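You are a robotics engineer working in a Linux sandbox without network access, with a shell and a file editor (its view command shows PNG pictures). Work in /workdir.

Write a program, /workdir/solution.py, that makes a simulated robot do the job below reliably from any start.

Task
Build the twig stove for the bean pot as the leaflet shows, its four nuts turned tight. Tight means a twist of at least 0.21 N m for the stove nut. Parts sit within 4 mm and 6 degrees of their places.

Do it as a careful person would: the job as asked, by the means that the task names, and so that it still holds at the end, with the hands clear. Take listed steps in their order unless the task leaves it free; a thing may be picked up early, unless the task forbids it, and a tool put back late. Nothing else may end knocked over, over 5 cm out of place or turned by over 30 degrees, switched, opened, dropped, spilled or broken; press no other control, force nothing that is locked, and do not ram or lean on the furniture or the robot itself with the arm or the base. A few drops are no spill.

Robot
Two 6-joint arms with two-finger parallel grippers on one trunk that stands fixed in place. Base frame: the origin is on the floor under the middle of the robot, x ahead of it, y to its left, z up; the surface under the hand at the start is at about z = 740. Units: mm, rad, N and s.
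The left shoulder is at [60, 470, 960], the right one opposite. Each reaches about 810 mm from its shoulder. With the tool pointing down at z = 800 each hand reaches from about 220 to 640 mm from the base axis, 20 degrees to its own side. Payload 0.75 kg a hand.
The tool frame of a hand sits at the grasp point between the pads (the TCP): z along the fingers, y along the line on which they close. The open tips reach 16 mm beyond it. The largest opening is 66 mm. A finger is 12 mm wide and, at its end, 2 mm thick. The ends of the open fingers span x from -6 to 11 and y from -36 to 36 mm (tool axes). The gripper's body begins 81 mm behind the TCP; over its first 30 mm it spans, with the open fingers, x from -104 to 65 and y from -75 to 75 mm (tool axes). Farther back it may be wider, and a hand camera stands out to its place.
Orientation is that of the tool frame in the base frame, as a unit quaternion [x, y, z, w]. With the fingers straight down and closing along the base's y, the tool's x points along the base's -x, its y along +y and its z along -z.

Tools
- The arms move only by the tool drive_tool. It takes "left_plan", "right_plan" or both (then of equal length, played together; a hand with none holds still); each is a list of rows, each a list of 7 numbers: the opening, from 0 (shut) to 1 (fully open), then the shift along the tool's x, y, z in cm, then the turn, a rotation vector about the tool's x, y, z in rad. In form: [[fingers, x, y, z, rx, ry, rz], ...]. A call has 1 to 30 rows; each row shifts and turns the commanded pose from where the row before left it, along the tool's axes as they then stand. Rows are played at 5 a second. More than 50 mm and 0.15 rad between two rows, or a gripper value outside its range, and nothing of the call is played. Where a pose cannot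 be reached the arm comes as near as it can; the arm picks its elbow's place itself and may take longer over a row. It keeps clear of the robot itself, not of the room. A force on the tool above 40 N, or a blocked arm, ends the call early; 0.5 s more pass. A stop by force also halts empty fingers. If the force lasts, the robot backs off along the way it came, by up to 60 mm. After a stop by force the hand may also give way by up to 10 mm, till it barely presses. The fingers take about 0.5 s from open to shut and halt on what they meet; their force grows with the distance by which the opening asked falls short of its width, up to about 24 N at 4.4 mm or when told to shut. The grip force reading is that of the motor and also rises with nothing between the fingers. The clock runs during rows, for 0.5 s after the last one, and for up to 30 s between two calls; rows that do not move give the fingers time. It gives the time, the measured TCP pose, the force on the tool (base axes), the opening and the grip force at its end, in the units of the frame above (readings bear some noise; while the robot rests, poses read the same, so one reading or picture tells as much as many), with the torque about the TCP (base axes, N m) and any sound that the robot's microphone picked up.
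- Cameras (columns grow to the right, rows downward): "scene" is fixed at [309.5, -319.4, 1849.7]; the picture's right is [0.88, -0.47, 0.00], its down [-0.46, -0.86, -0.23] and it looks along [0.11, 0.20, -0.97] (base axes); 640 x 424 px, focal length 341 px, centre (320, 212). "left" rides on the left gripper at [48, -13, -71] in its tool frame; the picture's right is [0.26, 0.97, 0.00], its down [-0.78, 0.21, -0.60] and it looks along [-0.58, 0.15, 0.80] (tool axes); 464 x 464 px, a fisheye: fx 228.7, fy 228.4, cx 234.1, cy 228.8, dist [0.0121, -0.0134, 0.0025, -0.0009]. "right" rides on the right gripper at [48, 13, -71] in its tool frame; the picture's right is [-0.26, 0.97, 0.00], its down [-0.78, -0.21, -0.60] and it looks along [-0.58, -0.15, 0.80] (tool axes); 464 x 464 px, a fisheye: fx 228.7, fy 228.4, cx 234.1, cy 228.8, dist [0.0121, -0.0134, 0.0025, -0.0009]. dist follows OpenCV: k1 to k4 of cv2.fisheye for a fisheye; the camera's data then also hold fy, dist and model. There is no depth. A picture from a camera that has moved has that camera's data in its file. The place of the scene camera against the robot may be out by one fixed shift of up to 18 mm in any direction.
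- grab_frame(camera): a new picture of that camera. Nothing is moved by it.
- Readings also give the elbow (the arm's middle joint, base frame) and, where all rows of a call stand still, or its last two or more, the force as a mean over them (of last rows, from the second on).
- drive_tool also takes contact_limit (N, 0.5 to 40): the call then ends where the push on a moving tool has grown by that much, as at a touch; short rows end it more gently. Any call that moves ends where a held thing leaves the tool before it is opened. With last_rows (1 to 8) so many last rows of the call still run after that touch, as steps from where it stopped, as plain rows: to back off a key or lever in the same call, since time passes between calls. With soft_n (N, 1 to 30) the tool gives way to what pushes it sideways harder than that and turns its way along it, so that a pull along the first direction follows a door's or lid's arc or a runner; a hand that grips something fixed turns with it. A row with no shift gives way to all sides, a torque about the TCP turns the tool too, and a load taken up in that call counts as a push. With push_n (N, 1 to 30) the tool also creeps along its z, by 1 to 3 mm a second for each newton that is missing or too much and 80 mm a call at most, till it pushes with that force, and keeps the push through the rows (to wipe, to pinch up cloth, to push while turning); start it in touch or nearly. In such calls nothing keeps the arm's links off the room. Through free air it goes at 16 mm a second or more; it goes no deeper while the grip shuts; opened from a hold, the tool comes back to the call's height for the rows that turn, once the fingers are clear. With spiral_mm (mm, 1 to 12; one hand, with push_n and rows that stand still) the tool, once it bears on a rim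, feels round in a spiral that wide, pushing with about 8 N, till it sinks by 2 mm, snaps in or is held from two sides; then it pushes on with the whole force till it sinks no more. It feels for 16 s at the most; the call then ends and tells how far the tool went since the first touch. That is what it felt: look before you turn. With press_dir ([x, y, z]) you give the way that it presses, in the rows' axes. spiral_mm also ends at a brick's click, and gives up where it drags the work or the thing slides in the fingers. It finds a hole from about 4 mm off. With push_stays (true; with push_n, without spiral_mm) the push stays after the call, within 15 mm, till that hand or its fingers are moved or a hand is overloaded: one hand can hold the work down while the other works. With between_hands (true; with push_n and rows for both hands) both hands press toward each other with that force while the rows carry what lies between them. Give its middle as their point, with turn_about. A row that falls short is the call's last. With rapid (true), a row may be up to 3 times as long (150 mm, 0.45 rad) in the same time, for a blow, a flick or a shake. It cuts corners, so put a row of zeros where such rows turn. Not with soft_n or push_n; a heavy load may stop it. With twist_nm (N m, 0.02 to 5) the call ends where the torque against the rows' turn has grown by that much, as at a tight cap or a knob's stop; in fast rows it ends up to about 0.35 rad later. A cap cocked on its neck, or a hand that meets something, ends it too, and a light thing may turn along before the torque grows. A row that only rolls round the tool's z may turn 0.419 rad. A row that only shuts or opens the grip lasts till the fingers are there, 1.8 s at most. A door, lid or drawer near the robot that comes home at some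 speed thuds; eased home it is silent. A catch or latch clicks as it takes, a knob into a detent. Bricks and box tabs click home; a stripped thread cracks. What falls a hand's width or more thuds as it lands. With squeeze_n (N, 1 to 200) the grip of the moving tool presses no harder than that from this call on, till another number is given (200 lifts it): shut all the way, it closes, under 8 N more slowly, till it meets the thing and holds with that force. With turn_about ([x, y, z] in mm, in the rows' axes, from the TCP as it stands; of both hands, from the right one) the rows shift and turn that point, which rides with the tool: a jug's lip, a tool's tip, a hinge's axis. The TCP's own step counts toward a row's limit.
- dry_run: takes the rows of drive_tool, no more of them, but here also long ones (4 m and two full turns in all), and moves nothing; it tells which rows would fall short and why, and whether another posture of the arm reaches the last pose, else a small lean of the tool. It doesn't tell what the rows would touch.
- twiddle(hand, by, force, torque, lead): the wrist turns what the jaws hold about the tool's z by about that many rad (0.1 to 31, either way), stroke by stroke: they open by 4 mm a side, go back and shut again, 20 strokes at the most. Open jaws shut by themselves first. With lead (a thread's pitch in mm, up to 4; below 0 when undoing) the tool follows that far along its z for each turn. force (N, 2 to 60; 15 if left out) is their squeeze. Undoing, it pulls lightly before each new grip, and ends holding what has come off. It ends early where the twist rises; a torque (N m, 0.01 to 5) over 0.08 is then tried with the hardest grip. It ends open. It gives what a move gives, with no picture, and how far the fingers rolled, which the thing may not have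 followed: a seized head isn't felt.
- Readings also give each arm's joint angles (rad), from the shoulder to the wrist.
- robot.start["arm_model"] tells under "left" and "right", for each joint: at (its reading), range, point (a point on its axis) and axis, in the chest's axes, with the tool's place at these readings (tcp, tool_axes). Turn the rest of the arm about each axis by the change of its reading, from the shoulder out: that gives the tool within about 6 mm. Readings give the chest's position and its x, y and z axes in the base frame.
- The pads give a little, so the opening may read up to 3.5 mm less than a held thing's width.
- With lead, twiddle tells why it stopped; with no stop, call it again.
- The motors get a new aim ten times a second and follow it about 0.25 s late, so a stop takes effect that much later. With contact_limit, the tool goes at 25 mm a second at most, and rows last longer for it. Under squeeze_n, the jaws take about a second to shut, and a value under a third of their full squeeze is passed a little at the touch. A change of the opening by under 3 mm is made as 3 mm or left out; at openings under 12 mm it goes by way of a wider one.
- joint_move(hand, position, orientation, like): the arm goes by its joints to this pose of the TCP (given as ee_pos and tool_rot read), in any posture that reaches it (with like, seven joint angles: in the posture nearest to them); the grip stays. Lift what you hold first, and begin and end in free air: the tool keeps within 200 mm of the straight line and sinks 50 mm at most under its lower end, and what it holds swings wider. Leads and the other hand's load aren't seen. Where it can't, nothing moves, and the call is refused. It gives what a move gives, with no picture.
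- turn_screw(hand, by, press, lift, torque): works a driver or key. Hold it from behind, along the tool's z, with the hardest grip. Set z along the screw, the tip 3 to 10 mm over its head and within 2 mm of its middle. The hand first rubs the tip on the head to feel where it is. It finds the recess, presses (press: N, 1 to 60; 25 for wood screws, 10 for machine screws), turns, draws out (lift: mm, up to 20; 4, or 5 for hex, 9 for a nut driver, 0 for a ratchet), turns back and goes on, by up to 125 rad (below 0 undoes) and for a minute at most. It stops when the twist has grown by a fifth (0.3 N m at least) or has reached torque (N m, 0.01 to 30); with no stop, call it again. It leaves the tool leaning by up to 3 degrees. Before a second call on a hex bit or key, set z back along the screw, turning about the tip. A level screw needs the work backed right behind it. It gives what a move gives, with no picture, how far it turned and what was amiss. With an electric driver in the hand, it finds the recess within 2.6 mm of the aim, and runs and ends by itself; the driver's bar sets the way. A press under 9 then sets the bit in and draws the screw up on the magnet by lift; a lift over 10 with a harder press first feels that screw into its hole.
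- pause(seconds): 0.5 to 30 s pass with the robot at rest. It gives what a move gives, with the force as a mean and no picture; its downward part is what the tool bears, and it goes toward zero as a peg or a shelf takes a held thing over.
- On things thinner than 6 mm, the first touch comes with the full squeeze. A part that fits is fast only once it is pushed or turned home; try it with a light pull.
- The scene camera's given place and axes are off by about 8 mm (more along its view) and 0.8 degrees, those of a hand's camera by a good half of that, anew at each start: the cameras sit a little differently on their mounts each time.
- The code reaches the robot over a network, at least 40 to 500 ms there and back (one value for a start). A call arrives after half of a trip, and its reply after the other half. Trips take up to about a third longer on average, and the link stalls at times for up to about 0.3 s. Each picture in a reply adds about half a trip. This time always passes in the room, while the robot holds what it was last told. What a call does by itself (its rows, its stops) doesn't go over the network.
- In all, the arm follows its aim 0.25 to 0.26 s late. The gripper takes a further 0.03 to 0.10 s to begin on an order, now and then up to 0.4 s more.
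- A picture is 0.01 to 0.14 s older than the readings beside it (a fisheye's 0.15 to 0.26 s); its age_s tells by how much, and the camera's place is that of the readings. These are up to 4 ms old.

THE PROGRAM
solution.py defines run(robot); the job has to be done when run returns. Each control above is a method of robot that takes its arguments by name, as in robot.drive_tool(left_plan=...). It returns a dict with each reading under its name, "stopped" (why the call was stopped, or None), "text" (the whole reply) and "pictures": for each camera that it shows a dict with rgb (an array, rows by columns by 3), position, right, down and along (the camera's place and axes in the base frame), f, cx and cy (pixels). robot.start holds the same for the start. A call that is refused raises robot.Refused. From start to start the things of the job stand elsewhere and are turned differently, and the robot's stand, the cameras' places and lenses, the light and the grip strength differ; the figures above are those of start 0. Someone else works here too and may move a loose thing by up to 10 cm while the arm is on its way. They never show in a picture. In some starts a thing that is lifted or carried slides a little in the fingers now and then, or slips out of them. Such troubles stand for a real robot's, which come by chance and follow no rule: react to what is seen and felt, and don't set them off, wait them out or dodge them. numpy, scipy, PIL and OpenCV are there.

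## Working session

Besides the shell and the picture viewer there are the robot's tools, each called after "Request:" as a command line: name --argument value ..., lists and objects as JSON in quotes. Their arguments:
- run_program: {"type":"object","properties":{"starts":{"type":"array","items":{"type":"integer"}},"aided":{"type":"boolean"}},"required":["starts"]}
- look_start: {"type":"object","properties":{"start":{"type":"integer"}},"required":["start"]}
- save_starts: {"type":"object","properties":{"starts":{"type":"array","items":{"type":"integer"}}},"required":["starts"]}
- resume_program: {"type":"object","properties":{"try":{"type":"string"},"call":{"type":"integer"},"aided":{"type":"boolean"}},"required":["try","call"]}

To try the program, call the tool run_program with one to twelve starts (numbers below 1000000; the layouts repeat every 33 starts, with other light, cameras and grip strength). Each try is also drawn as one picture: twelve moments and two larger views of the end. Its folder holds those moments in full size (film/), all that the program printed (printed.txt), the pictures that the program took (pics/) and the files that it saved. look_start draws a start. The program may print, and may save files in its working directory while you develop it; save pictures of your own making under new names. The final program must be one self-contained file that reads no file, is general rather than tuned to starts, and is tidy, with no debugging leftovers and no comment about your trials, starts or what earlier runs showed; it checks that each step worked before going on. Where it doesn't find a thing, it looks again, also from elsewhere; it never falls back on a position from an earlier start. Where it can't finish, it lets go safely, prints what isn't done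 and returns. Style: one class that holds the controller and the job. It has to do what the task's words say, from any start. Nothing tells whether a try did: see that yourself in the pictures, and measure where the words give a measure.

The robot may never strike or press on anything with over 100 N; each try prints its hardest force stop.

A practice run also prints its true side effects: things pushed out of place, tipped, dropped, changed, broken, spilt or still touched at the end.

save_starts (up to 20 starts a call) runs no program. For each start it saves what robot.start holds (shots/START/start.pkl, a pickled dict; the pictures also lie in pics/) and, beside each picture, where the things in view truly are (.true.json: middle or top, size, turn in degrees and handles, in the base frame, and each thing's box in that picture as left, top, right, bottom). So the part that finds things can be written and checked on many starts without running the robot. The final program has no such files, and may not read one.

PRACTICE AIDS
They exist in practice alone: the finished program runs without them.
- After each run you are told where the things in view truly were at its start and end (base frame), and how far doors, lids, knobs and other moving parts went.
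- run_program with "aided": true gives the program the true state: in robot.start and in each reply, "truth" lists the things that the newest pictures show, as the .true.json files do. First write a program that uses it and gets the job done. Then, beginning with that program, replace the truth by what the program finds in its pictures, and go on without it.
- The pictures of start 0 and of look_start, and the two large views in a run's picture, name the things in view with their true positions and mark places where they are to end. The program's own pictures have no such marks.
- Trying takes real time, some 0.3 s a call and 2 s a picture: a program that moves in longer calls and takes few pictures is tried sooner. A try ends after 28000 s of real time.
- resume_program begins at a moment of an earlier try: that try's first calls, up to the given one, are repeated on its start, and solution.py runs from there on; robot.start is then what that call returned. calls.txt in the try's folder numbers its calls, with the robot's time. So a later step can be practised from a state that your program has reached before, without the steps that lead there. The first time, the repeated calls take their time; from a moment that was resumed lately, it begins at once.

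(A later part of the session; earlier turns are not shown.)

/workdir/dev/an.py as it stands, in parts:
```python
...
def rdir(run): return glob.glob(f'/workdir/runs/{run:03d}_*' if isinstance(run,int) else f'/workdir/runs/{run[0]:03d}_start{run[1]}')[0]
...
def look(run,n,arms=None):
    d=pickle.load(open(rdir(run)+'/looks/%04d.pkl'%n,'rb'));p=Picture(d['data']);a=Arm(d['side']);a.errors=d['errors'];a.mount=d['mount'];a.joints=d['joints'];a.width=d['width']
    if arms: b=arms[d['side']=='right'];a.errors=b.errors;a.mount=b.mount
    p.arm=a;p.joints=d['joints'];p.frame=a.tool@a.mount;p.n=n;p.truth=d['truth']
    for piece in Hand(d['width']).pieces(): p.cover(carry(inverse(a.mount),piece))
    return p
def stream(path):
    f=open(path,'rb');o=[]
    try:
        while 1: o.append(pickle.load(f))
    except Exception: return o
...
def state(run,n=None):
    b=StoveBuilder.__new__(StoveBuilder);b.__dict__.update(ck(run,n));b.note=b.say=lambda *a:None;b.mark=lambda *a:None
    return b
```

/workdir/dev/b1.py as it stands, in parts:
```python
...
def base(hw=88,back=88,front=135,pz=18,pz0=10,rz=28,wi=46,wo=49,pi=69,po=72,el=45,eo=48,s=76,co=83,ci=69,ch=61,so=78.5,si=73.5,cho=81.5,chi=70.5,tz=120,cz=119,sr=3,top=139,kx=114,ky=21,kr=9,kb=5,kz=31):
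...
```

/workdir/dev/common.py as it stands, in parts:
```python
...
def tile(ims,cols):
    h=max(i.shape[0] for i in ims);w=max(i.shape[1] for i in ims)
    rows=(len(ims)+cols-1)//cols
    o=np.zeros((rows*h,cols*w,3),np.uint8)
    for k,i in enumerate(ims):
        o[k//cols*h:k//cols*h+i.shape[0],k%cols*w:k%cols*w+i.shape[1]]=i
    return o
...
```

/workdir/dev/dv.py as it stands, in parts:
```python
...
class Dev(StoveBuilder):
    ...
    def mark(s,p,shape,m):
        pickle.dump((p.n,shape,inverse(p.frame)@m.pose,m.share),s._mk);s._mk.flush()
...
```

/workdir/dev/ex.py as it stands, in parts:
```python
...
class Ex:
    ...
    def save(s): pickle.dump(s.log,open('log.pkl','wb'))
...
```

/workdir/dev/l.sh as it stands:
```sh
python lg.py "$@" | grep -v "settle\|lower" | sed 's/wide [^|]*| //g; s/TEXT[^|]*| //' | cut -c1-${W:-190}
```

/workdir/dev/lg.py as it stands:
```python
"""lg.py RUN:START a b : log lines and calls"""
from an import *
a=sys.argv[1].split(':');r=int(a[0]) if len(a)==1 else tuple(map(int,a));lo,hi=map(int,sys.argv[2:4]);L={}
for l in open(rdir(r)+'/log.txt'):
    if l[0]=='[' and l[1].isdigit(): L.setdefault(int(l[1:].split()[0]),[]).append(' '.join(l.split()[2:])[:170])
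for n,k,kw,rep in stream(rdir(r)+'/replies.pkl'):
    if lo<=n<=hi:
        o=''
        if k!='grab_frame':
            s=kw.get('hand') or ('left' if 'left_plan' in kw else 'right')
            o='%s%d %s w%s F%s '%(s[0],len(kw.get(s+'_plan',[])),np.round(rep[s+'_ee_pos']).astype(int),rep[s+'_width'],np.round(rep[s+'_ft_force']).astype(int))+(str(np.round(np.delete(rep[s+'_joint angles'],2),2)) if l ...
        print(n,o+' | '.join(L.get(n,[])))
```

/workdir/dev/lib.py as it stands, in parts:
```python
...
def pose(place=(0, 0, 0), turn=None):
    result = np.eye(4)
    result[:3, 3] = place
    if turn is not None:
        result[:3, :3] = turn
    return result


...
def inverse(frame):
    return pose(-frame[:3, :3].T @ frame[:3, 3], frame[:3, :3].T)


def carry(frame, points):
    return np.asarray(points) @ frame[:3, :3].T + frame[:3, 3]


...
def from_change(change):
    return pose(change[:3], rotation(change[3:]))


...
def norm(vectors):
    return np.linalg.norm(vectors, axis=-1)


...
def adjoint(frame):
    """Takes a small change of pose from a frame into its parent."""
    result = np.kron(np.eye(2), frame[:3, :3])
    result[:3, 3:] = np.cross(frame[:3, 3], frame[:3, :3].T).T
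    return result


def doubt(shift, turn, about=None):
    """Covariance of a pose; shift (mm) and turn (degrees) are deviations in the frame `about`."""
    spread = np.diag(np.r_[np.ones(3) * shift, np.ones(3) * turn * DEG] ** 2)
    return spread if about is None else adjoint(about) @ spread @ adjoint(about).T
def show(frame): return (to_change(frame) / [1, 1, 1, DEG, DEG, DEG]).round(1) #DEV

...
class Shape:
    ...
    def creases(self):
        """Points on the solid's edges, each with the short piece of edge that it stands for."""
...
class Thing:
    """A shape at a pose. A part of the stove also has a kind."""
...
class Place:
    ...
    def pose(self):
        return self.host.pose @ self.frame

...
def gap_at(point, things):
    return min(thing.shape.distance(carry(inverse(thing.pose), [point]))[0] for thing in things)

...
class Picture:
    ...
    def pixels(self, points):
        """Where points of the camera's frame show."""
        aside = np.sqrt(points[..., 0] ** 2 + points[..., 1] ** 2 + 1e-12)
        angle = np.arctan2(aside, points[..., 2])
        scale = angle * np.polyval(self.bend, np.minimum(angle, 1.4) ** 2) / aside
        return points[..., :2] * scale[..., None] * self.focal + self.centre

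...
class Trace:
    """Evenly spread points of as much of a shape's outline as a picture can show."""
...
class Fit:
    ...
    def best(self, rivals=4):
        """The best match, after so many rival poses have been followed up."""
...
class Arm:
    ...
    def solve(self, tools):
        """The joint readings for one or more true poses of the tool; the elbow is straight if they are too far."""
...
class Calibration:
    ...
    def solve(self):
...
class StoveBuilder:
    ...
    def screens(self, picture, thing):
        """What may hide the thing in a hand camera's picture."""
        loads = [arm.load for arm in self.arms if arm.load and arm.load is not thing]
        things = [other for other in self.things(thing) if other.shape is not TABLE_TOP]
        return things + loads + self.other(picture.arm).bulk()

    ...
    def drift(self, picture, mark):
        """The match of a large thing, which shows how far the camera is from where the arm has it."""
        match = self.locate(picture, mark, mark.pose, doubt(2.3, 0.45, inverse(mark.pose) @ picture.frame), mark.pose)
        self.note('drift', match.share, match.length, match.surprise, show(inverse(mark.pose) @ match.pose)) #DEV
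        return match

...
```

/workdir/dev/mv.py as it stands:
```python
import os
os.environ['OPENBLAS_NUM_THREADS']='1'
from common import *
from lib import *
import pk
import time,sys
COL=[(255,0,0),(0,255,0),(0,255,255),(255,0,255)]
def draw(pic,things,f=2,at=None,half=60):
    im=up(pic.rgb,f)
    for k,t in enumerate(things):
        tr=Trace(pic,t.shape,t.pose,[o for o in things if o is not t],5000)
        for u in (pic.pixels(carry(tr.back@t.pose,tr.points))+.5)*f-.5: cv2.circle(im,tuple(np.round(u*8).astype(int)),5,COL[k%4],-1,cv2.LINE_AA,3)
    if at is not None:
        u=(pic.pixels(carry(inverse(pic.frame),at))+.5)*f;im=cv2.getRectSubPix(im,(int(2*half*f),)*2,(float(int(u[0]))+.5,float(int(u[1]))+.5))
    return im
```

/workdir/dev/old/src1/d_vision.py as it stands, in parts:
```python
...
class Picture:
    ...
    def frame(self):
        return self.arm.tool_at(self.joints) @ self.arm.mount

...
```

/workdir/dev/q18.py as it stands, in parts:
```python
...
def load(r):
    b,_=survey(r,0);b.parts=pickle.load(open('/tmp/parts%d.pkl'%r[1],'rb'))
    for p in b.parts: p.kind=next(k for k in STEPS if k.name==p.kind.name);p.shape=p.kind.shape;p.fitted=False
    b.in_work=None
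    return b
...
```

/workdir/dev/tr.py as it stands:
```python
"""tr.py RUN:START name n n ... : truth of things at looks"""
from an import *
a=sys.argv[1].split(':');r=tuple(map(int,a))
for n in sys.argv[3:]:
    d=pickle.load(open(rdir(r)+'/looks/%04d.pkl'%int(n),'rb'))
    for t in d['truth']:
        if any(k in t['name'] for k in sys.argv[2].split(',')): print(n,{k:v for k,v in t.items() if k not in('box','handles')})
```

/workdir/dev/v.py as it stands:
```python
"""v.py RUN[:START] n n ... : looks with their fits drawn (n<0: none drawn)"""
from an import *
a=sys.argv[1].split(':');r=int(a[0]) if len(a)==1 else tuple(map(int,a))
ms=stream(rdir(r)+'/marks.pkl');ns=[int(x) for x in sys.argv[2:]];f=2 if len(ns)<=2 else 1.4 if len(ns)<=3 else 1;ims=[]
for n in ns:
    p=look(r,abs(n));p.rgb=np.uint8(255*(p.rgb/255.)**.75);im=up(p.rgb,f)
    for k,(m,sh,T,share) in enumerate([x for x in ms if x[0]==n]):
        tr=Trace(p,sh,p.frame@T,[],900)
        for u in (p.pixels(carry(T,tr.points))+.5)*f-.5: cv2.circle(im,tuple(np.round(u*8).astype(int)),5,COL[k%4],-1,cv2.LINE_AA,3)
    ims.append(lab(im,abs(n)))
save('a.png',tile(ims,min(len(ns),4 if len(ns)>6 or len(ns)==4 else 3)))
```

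View /workdir/view/a.png

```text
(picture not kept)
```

```bash
cd /workdir/dev; python v.py 50:35 1152 1159 1161; python tr.py 50:35 "twig bar" 1152 1159 1161 1171 1241 1250| cut -c1-250;  W=230 sh l.sh 50:35 1149 1290 | grep "\*\|again\|SETB\|gripped" | sed 's/drift[^|]*| //g' | head -50
```

```text
1152 {'name': 'twig bar', 'centre': [328.0, -402.0, 758.0], 'size': [58.0, 12.0, 36.0], 'yaw': 178.0, 'tilt': 90, 'foot_top_z': [752.0, 764.0]}
1159 {'name': 'twig bar', 'centre': [328.0, -402.0, 758.0], 'size': [58.0, 12.0, 36.0], 'yaw': 178.0, 'tilt': 90, 'foot_top_z': [752.0, 764.0]}
1150 * seated pot rest 0.82 0.56 [ 0.1 1.4 -0.3 1.5 -0.1 -0.2] | CHECKPOINT fitted pot rest | * move twig bar 1.33 right 1
1152 again twig bar 0.68 282.71 15.18 [ 12.6 21.3 4.6 -0.3 -13.2 -11.9] | SETBACK the twig bar has moved
1159 * found twig bar 0.6 722.0 [ -8.2 -26.8 8.2 -1.6 124.3 128.3] | in seat 0.0 0.0 0.0 | * move twig bar 10.32 right 37
1162 again twig bar 0.64 280.0 9.81 [-1.5 -7.6 2.3 -1.7 0.6 0.4]
1164 r7 [ 326 -420  767] w65.2 F[-4 -1  5] SETBACK stopped in row 7 (right hand): the force on the tool passed its limit at 40 N (the readings are from after the stop); the commanded pose is now the measured one
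1171 * found twig bar 0.6 746.0 [ -5.9 9.1 -6. 4.9 -16. 17.8] | in seat 0.0 0.0 0.0 | * move twig bar 12.21 right 37
1173 again twig bar 0.69 372.0 32.47 [ 4. 5.2 -2.3 8.3 -0.9 -0.4]
1176 r1 [ 315 -411  765] w13.3 F[0 0 1] gripped 13.3 12.2
1188 hold 13.3 0.76 279 12.3 [-1.8 -0.8 -0.2 1.5 -1.2 0.6] | in 0 3.99 8.44 [ 0.43 2.07 -0.18] | * inserted twig bar 0 3.99 8.44
1191 again twig bar 0.73 356.0 5.63 [-6.2 3.5 4.2 -0.2 -0.1 0.1] | * move twig bar 8.61 right 37
1194 again twig bar 0.66 447.83 9.33 [ 5.7 4.5 -0. -2.2 0.5 -1.2]
1198 r1 [ 480 -366  774] w13.3 F[-1  0  2] gripped 13.3 12.2
1210 hold 13.3 0.67 302 14.09 [-5.3 -0.4 5.6 2.1 1.7 -0.1] | in 0 1.29 2.22 [-0.15 0.74 -0.09] | * inserted twig bar 0 1.29 2.22
1213 again twig bar 0.67 246.0 7.25 [ 1.8 0.8 -2.5 2.2 0.4 -3.2] | * move twig bar 9.77 right 37
1215 again twig bar 0.69 306.49 2.72 [-0.5 -1. -0.1 -0.7 1.1 -2.4]
1219 r1 [ 460 -206  768] w13.3 F[-8 -5  4] gripped 13.3 12.2
1231 hold 13.3 0.65 334 21.24 [ 0.3 -0.9 -2. 2.4 5.7 -0.2] | in 0 0.75 0.95 [-0.2 0.85 -0.37] | * inserted twig bar 0 0.75 0.95
1234 again twig bar 0.87 108.0 2.3 [-0.9 -3.6 -0.4 -0.9 0.2 -0.4] | * move twig bar inf left 31 | SETBACK no hand can take the twig bar to its place
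1241 * found twig bar 0.49 598.0 [1.2 4.5 1.5 2.6 1.1 0.4] | in seat 0.0 0.0 0.0 | * search 0 [] [[437.0, 22.0, 894.0], [428.0, 46.0, 882.0]] | * move twig bar 1.61 right 1
1243 again twig bar 0.79 278.35 6.9 [ 6.6 4.7 -16.9 1.8 3.4 0.4] | SETBACK the twig bar has moved
1250 * found twig bar 0.55 694.0 [-1.7 29.3 28.2 87.6 -4.1 2.4] | in seat 0.0 0.0 0.0 | * move twig bar 4.85 right 31
1252 again twig bar 0.74 446.0 15.88 [ 1.9 3.1 -2.6 3.8 0.2 -4.3]
1255 r1 [ 457 -218  762] w57.1 F[-2 -2  5] gripped 57.1 57.4
1275 hold 57.1 0.81 319 4.24 [ 0.1 0.7 -1.3 -0.5 -9.2 -0.1] | down 0 1.04 1.91 [-0.21 -1. -0.05] | * inserted twig bar 0 1.04 1.91
1278 * seated twig bar 0.85 0.59 [ 0.5 0.8 0.6 0.1 0.4 -0.1] | CHECKPOINT fitted twig barTraceback (most recent call last):
  File "/workdir/dev/v.py", line 6, in <module>
    p=look(r,abs(n));p.rgb=np.uint8(255*(p.rgb/255.)**.75);im=up(p.rgb,f)
  File "/workdir/dev/an.py", line 6, in look
    d=pickle.load(open(rdir(run)+'/looks/%04d.pkl'%n,'rb'));p=Picture(d['data']);a=Arm(d['side']);a.errors=d['errors'];a.mount=d['mount'];a.joints=d['joints'];a.width=d['width']
                  ~~~~^^^^^^^^^^^^^^^^^^^^^^^^^^^^^^^^^^^^
FileNotFoundError: [Errno 2] No such file or directory: '/workdir/runs/050_start35/looks/1161.pkl'
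Traceback (most recent call last):
  File "/workdir/dev/tr.py", line 5, in <module>
    d=pickle.load(open(rdir(r)+'/looks/%04d.pkl'%int(n),'rb'))
                  ~~~~^^^^^^^^^^^^^^^^^^^^^^^^^^^^^^^^^^^^^^^
FileNotFoundError: [Errno 2] No such file or directory: '/workdir/runs/050_start35/looks/1161.pkl'
```

View /workdir/view/a.png

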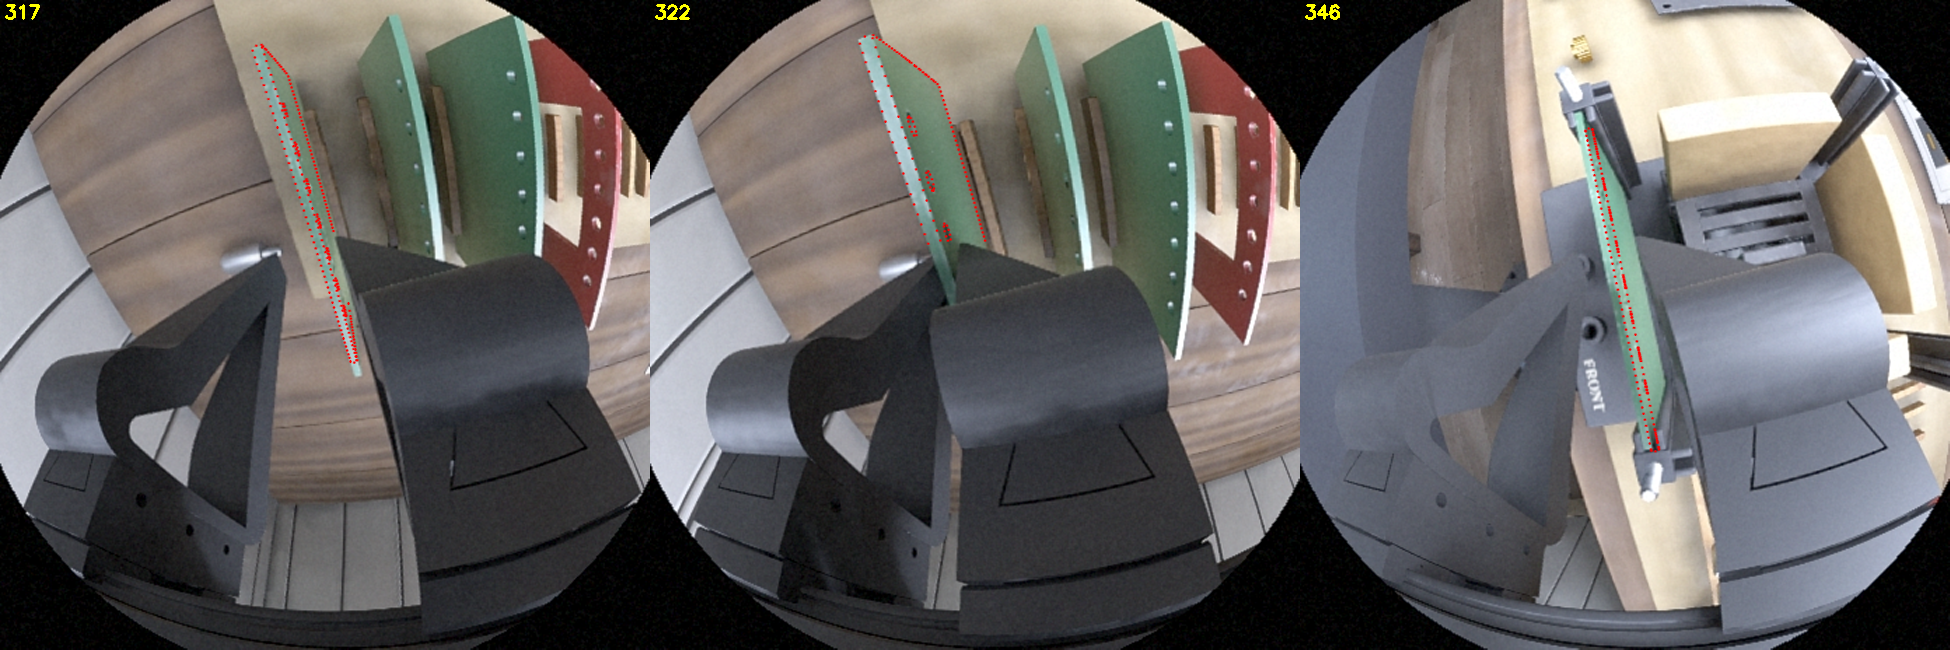

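```bash
cd /workdir/dev; ls /workdir/runs/050_start35/looks | tail -42 | tr '\n' ' '; cat z.py; python v.py 50:35 1152 1159 1162
```

```text
1131.pkl 1136.pkl 1139.pkl 1141.pkl 1147.pkl 1150.pkl 1152.pkl 1157.pkl 1159.pkl 1162.pkl 1169.pkl 1171.pkl 1173.pkl 1178.pkl 1181.pkl 1183.pkl 1188.pkl 1191.pkl 1194.pkl 1200.pkl 1203.pkl 1206.pkl 1210.pkl 1213.pkl 1215.pkl 1221.pkl 1223.pkl 1227.pkl 1231.pkl 1234.pkl 1239.pkl 1241.pkl 1243.pkl 1248.pkl 1250.pkl 1252.pkl 1257.pkl 1260.pkl 1264.pkl 1271.pkl 1275.pkl 1278.pkl """z.py RUN[:START] K n n ... : crops round the K-th fit of each look, plain and drawn"""
from an import *
a=sys.argv[1].split(':');r=int(a[0]) if len(a)==1 else tuple(map(int,a));K=int(sys.argv[2])
ms=stream(rdir(r)+'/marks.pkl');A=[];B=[]
for n in map(int,sys.argv[3:]):
    p=look(r,n);m,sh,T,share=[x for x in ms if x[0]==n][K]
    u=p.pixels(carry(T,Trace(p,sh,p.frame@T,[],900).points));c=(u.min(0)+u.max(0))/2;h=(u.max(0)-u.min(0)).max()/2+14;S=380;f=S/2/h
    M=np.array([[f,0,S/2-f*c[0]],[0,f,S/2-f*c[1]]]);im=cv2.warpAffine(np.uint8(255*(p.rgb/255.)**.75),M,(S,S),flags=cv2.INTER_CUBIC);A.append(lab(im,n))
    for v in (u-c)*f+S/2: cv2.circle(im,tuple(np.round(v*8).astype(int)),6,COL[0],-1,cv2.LINE_AA,3)
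    B.append(lab(im,round(share,2)))
save('a.png',tile(A+B,len(A)))
```

View /workdir/view/a.png

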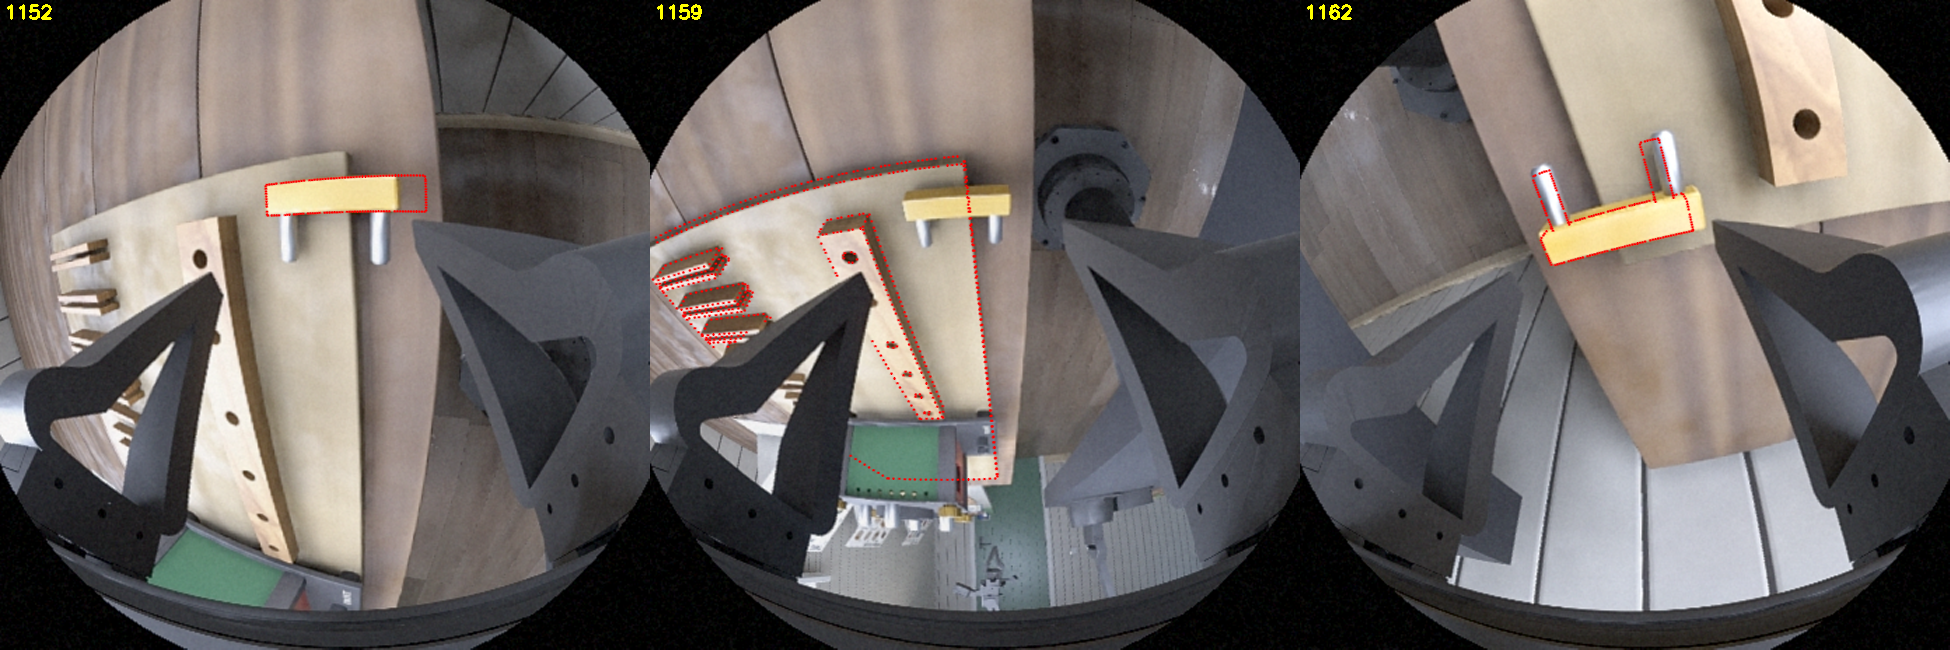

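```bash
cd /workdir/dev; cat > q26.py <<'E'
"""replays the close looks before a grip"""
from an import *
import re
from multiprocessing import Pool
def events(runs):
    o=[]
    for d in sorted(sum((glob.glob('/workdir/runs/%03d_*'%a) for a in runs),[])):
        r=tuple(map(int,d.split('/')[-1].split('_start')));cks=sorted(int(f.split('_')[-1][:-4]) for f in glob.glob(d+'/ck_*.pkl'))
        for l in open(d+'/log.txt'):
            m=re.match(r'\[(\d+) \d+\] again (\w+ \w+) (\S+) (\S+) (\S+) \[(.*)\]',l)
            if m:
                n=int(m[1]);c=[k for k in cks if k<=n]
                if c: o.append((r,n,c[-1],m[2],float(m[3]),np.array(m[6].split(),float)))
    return o
def setup(e):
    r,n,c,name,share,ch=e;b=state(r,c);p=look(r,n,b.arms);kind=next(k for k in STEPS if k.name==name)
    for t,s in zip(b.fixtures,(TABLE_TOP,STAND,BOARD,BASE,LEAFLET,WALL_AND_SILL)): t.shape=s
    for q in b.parts: q.kind=next(k for k in STEPS if k.name==q.kind.name);q.shape=q.kind.shape
    T=[x for x in stream(rdir(r)+'/marks.pkl') if x[0]==n][-1][2];old=p.frame@T;guess=old@inverse(from_change(ch*[1,1,1,DEG,DEG,DEG]))
    held=[a.load for a in b.arms if a.load and a.load.kind is kind]
    near=min((q for q in b.parts if q.kind is kind),key=lambda q:norm(q.pose[:3,3]-guess[:3,3]))
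    part=near if norm(near.pose[:3,3]-guess[:3,3])<10 or not held else held[0]
    for a in b.arms: a.load=None;a.joints=a.solve(a.home)
    part.pose=guess;p.arm=b.arms[p.arm.side=='right'];p.arm.joints=p.joints;b.setbacks=0
    return b,p,part,old
def work(e):
    b,p,part,old=setup(e);mark=b.base if gap_at(part.middle,[Thing(STOVE,b.base.pose)])<10 else b.board
    d=b.drift(p,mark);good=d.length>300 and d.share>.4
    prior=doubt(2.3,.45,inverse(mark.pose)@p.frame);cov=np.linalg.inv(np.linalg.inv(prior)+good*d.information*.1)
    shift=d.pose@inverse(mark.pose) if good else pose();g=shift@part.pose;A=adjoint(inverse(pose(part.middle))@mark.pose);c=A@cov@A.T
    A=adjoint(inverse(part.pose)@mark.pose)
    own=doubt((3,3,1.5),(1.5,1.5,5),inverse(part.pose)@pose(part.middle)) if part.kind.small else doubt((3,1.5,.5),(1.5,.2,1.5))
    m=Fit([p],part.shape,g,own+A@cov@A.T,b.screens(p,part)).best()
    def rel(T):
        T=inverse(shift)@T;return '%5.1f %5.1f %5.1f'%(carry(T,part.shape.creases[0])[:,2].min()-752,np.arcsin(T[2,0])/DEG,np.arcsin(T[2,1])/DEG)
    return '%s %4d %-11s drift %.2f %4d sd %s | guess %s | old %.2f %s | new %.2f %4.1f %s dxy %s'%(e[0],e[1],e[3],d.share,d.length,np.sqrt(np.diag(c)[:3]).round(1),rel(g),e[4],rel(old),m.share,m.surprise,rel(m.pose),(carry(m.pose,part.shape.middle)-carry(old,part.shape.middle))[:2].round(1))
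if __name__=='__main__':
    E=[e for e in events([49,50]) if any(w in e[3] for w in sys.argv[1].split(','))]
    for o in Pool(2).imap(work,E[:int(sys.argv[2])]): print(o,flush=True)
E
time python q26.py wall,front 48
```

```text
(49, 37)  210 stove wall  drift 0.51 2409 sd [0.8 0.3 0.6] | guess   0.6   0.1  -2.3 | old 0.55   2.4  -0.8  -1.8 | new 0.48  5.4   0.8   0.0  -4.0 dxy [-4.1 -2.4]
(49, 37)  239 stove wall  drift 0.48 2232 sd [0.8 0.4 0.7] | guess   0.9   0.3  -2.4 | old 0.53   3.4   0.7  -2.6 | new 0.53  7.8   2.8   0.6  -2.6 dxy [-0.1 -0. ]
(49, 37)  250 stove wall  drift 0.48 2719 sd [0.7 0.4 0.8] | guess   1.1   0.3  -2.1 | old 0.00   2.1   0.7  -2.0 | new 0.56  3.5   2.3   0.2  -2.5 dxy [-0.2 -0.1]
(49, 37)  261 stove wall  drift 0.51 2295 sd [0.7 0.3 0.6] | guess   0.4   0.1  -0.3 | old 0.83   0.1   1.8  -8.2 | new 0.61  4.2   1.1   0.0  -1.7 dxy [-5.2  8.6]
(49, 37)  290 stove wall  drift 0.64 2087 sd [0.2 0.2 0.5] | guess  19.3   0.0   0.0 | old 0.89  26.0  -0.6 -12.3 | new 0.64  3.4  20.6  -0.0   0.5 dxy [-10.1  -5.3]
(49, 37)  330 stove wall  drift 0.51 1242 sd [0.3 0.2 0.5] | guess  30.0   0.4   0.1 | old 0.78  28.4  -0.3   7.9 | new 0.58 43.1  29.6   0.4   4.8 dxy [-3.2 -2.9]
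(49, 37)  394 stove wall  drift 0.39 2944 sd [2.5 2.6 2.4] | guess -20.8  41.0  -8.7 | old 0.82 -23.1  40.4 -12.0 | new 0.83  9.6 -22.3  40.7 -12.2 dxy [-0.1  0.1]
(49, 37)  407 stove wall  drift 0.48 2017 sd [0.7 0.3 0.7] | guess  -5.7  -0.6  -1.7 | old 0.59  -3.5   2.5  -4.7 | new 0.55  1.8  -6.1  -0.5  -2.3 dxy [-2.3  0.9]
(49, 42)  253 stove wall  drift 0.57 1249 sd [0.8 0.3 0.7] | guess  -1.7   0.1  -2.6 | old 0.81  -1.2  -0.5  -6.9 | new 0.58  1.0  -2.3   0.2  -2.2 dxy [0.1 3.8]
(49, 42)  284 stove wall  drift 0.47 1924 sd [0.6 0.3 0.5] | guess  -1.5  -0.0  -2.7 | old 0.63   0.1   0.9  -9.6 | new 0.62  8.9   0.7  -0.0  -3.5 dxy [-0.4  5.4]
(49, 42)  376 stove wall  drift 0.51 3102 sd [0.6 0.3 0.4] | guess  -1.7   0.1  -2.8 | old 0.83   7.7   0.8  -9.3 | new 0.52  8.4  -1.7   0.6  -3.5 dxy [-11.2   3. ]
(49, 42)  500 stove wall  drift 0.51 2336 sd [0.7 0.3 0.7] | guess  -3.7   2.1  -2.1 | old 0.36  -3.2   2.9  -4.9 | new 0.36  4.4  -4.1   2.3  -4.8 dxy [ 3.2 -0.2]
(49, 42)  509 stove wall  drift 0.49 3096 sd [0.6 0.3 0.4] | guess  -0.5   0.6  -0.3 | old 0.53  -6.2   2.5  -2.4 | new 0.25  6.8  -1.1   0.5  -3.6 dxy [ 0.1 -5.5]
(49, 42)  522 stove wall  drift 0.54 2082 sd [0.6 0.3 0.5] | guess   1.3   0.8   4.2 | old 0.31   5.0   0.4   2.2 | new 0.29  5.7   1.9   1.0   3.0 dxy [3.9 0.3]
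(49, 42)  531 stove wall  drift 0.52 3060 sd [0.7 0.3 0.5] | guess   3.9   1.6  -4.2 | old 0.44   0.5   1.4  -9.6 | new 0.36  0.6   3.7   1.8  -4.9 dxy [0.7 5.6]
(49, 43)  253 stove wall  drift 0.62 1963 sd [0.7 0.3 0.7] | guess  -1.1  -0.7  -2.3 | old 0.62   2.4  -0.7  -2.6 | new 0.60  1.1  -0.3  -0.6  -2.4 dxy [-0.6 -0.3]
(49, 43)  279 stove wall  drift 0.58 1859 sd [0.7 0.3 0.8] | guess  -1.3  -0.6  -2.3 | old 0.63   3.6  -0.6  -3.0 | new 0.57  1.0  -0.5  -0.3  -2.5 dxy [-0.8 -0.3]
(49, 43)  306 stove wall  drift 0.53 3443 sd [0.6 0.3 0.5] | guess  -1.6  -0.2  -2.4 | old 0.66   1.6  -0.7  -2.5 | new 0.63  3.1  -0.9  -0.4  -2.2 dxy [-0.2 -0.2]
(49, 43)  336 stove front drift 0.53 3695 sd [0.6 0.4 0.4] | guess  -1.1  -0.1  -2.0 | old 0.63   0.4  -0.7  -2.0 | new 0.62  3.4   0.2  -0.1  -1.9 dxy [ 0.2 -0.1]
(49, 51)  198 stove wall  drift 0.54 1071 sd [0.7 0.3 0.8] | guess   1.9   0.3  -2.3 | old 0.76   6.0  -0.9  -5.5 | new 0.76 14.0   3.8   0.3  -5.4 dxy [ 2.1 -0.1]
(49, 51)  226 stove wall  drift 0.54 1838 sd [0.6 0.3 0.5] | guess   2.1   0.3  -2.3 | old 0.89   8.5   1.3  -7.4 | new 0.89 30.3   4.5   0.2  -7.1 dxy [-2.  -0.5]
(49, 51)  251 stove wall  drift 0.51 2951 sd [0.6 0.3 0.4] | guess   2.3   0.4  -2.2 | old 0.87   2.5   2.8  -5.9 | new 0.92 14.6   2.7   0.5  -5.8 dxy [-8.2 -0.3]
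(49, 51)  310 stove front drift 0.52 3661 sd [0.6 0.3 0.4] | guess   2.4   0.4  -2.7 | old 0.65   3.0  -0.1  -2.7 | new 0.67  1.8   2.3   0.4  -2.7 dxy [ 0.2 -0. ]
(50, 34)  269 stove wall  drift 0.60  997 sd [0.6 0.3 0.7] | guess   1.8  -0.0  -2.4 | old 0.59   6.1   0.3  -3.4 | new 0.57  3.4   2.2   0.5  -3.1 dxy [-1.6 -0.3]
(50, 34)  327 stove wall  drift 0.59 1114 sd [0.7 0.3 0.5] | guess   2.0   0.2  -2.6 | old 0.63   2.8   0.1  -4.0 | new 0.61  2.0   2.6   0.2  -4.0 dxy [ 0.3 -0.1]
(50, 34)  357 stove wall  drift 0.49 1893 sd [0.7 0.3 0.4] | guess   1.8  -0.2  -2.3 | old 0.74   4.4  -0.2  -3.7 | new 0.75  7.8   3.2  -0.3  -3.6 dxy [ 1.1 -0.2]
(50, 34)  382 stove front drift 0.54 3232 sd [0.7 0.4 0.5] | guess   2.1   0.0  -2.9 | old 0.58   0.4  -0.2  -3.1 | new 0.71 10.2   3.2   0.1  -5.8 dxy [ 1.6 -1.8]
(50, 35)  317 stove wall  drift 0.60 1367 sd [0.9 0.3 0.7] | guess   1.3   0.4  -2.5 | old 0.62  -8.7  -1.5  -3.9 | new 0.61  0.7   1.6   0.3  -2.7 dxy [4.2 2.8]
(50, 35)  346 stove wall  drift 0.68 2089 sd [0.2 0.3 0.5] | guess  20.0   0.2  -0.1 | old 0.42  13.9  -0.0   8.6 | new 0.62  1.8  21.1   0.1  -0.4 dxy [6.3 4.5]
(50, 35)  362 stove wall  drift 0.57 1969 sd [0.2 0.3 0.5] | guess  20.6   0.2   0.1 | old 0.60  28.1   0.2  -0.2 | new 0.62  1.8  21.3   0.2  -0.5 dxy [-0.6 -2.6]
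(50, 35)  601 stove wall  drift 0.59 2314 sd [0.2 0.2 0.5] | guess  20.4  -0.2  -0.5 | old 0.89  30.6  -0.9  -9.5 | new 0.46 24.9  23.5  -0.1  -0.9 dxy [-5.8  8.2]
(50, 35)  629 stove wall  drift 0.48 2388 sd [0.7 0.4 0.6] | guess   1.0   0.5  -2.4 | old 0.67  -0.6   1.7  -4.2 | new 0.68  4.0   1.1   0.6  -4.7 dxy [-0.6 -0.3]
(50, 35)  656 stove wall  drift 0.58 2403 sd [0.7 0.4 0.5] | guess   1.4   0.2  -2.0 | old 0.79   0.5   0.2  -4.3 | new 0.78  6.3   0.7   0.2  -4.3 dxy [0. 0.]
(50, 35)  686 stove front drift 0.52 3835 sd [0.6 0.4 0.5] | guess   1.2   0.0  -2.5 | old 0.74   0.8   0.5  -5.3 | new 0.74  5.3   0.9   0.2  -5.3 dxy [0.1 0. ]
(50, 37)  296 stove wall  drift 0.51 2536 sd [0.7 0.3 0.6] | guess  -0.1  -1.0  -2.3 | old 0.54   2.9  -0.9  -2.4 | new 0.52  4.0   1.2  -0.7  -1.9 dxy [-0.2 -0.1]
(50, 37)  315 stove wall  drift 0.48 2339 sd [0.7 0.3 0.6] | guess  -2.8   1.7  -7.6 | old 0.60   2.4   0.1  -7.8 | new 0.39 11.2  -2.6   1.5 -11.0 dxy [-6.1 -9. ]
(50, 37)  404 stove wall  drift 0.53 1441 sd [0.8 0.3 0.7] | guess   1.6   0.4  -2.3 | old 0.51   0.6  -0.1  -2.6 | new 0.50  3.0   2.2   0.5  -2.8 dxy [-0.7  0.3]
(50, 37)  443 stove wall  drift 0.46 3094 sd [0.7 0.4 0.7] | guess   1.9   0.5  -2.1 | old 0.54   2.8   1.0  -3.3 | new 0.54  3.5   2.6   0.7  -3.1 dxy [0.1 0.1]
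(50, 37)  481 stove wall  drift 0.74 1069 sd [0.4 0.4 1. ] | guess -12.1  -0.2  -4.7 | old 0.70 -10.4  -0.8  -9.6 | new 0.69 11.4 -10.9  -0.1  -9.6 dxy [-1.3 -0.2]
(50, 37)  494 stove wall  drift 0.49 3282 sd [0.7 0.4 0.6] | guess  -3.6  -2.4   8.4 | old 0.19  -5.7  -3.2   6.2 | new 0.31  9.4  -4.0  -2.6   3.9 dxy [-0.8 -2. ]
(50, 37)  912 stove wall  drift 0.65 2394 sd [0.5 0.4 0.7] | guess   3.0  -1.6  -3.6 | old 0.46  -3.7  -1.2  -6.2 | new 0.40 15.1   3.1  -1.8  -2.9 dxy [-4.7 -1.5]
(50, 37)  948 stove wall  drift 0.63 2489 sd [0.6 0.5 0.7] | guess  -0.2   0.1   0.1 | old 0.58  -4.4  -3.7  -0.8 | new 0.64  7.1  -0.1  -0.1   3.8 dxy [2.3 4. ]
(50, 37)  950 stove wall  drift 0.45 3605 sd [0.7 0.5 0.7] | guess  -2.0  -3.3  -0.3 | old 0.53  -1.0  -2.1   4.0 | new 0.51 23.5  -1.9  -2.9   3.9 dxy [-0.  -0.1]
(50, 37) 1041 stove wall  drift 0.42 3322 sd [0.7 0.5 0.6] | guess  -0.3   0.1  -0.0 | old 0.78   3.8   0.3  -2.9 | new 0.78 10.4   0.2   0.1  -2.7 dxy [-1.7  0.1]
(50, 42)  256 stove wall  drift 0.62 1121 sd [0.9 0.3 0.7] | guess  -1.0  -0.0  -2.6 | old 0.74   5.2  -0.8  -6.8 | new 0.72 28.1   1.4   0.1  -6.7 dxy [-0.9 -0.5]
(50, 42)  284 stove wall  drift 0.57 1908 sd [0.6 0.3 0.6] | guess  -1.0   0.2  -2.3 | old 0.60   7.3  -0.4  -3.4 | new 0.45 17.5   1.0   0.2  -4.1 dxy [-6.5 -2.1]
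(50, 42)  311 stove wall  drift 0.52 2660 sd [0.6 0.3 0.5] | guess  -0.9   0.0  -2.8 | old 0.59   6.8  -0.6  -3.2 | new 0.62 18.8   1.9   0.1  -3.0 dxy [ 7.2 -1. ]
(50, 42)  334 stove front drift 0.49 3378 sd [0.6 0.4 0.4] | guess  -0.5   0.0  -2.1 | old 0.59   2.7   0.4  -2.6 | new 0.59  3.2   0.1   0.4  -2.3 dxy [-0.5 -0.2]
real	0m4.272s
user	0m7.449s
sys	0m0.437s
```

```bash
cd /workdir/dev; cat > /tmp/e.py <<'E'
from q26 import *
E={(e[0],e[1]):e for e in events([50])}
ims=[]
for key in [((50,35),601),((50,42),284),((50,35),362)]:
    b,p,part,old=setup(E[key]);mark=b.base if gap_at(part.middle,[Thing(STOVE,b.base.pose)])<10 else b.board
    d=b.drift(p,mark);g=d.pose@inverse(mark.pose)@part.pose
    m=Fit([p],part.shape,g,doubt((3,.5,.05),(1.5,.05,.3)),b.screens(p,part)).best();print(m.share,show(inverse(g)@m.pose))
    u=p.pixels(carry(inverse(p.frame)@m.pose,Trace(p,part.shape,m.pose,b.screens(p,part),500).points));c=(u.min(0)+u.max(0))/2;f=3.4
    M=np.array([[f,0,250-f*c[0]],[0,f,500-f*c[1]]]);im=cv2.warpAffine(np.uint8(255*(p.rgb/255.)**.75),M,(500,1000),flags=cv2.INTER_CUBIC)
    for v in (u-c)*f+(250,500): cv2.circle(im,tuple(np.round(v*8).astype(int)),6,COL[0],-1,cv2.LINE_AA,3)
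    ims.append(im)
save('a.png',tile(ims,3))
E
python - < /tmp/e.py
```

```text
0.5019416483126443 [ 1.   0.7  0.  -0.1 -0.   0.4]
0.4542215849524995 [-7.5  1.2  0.   0.2 -0.   0.1]
0.6023720310096956 [-0.9 -1.2  0.  -0.6 -0.   0.1]
```

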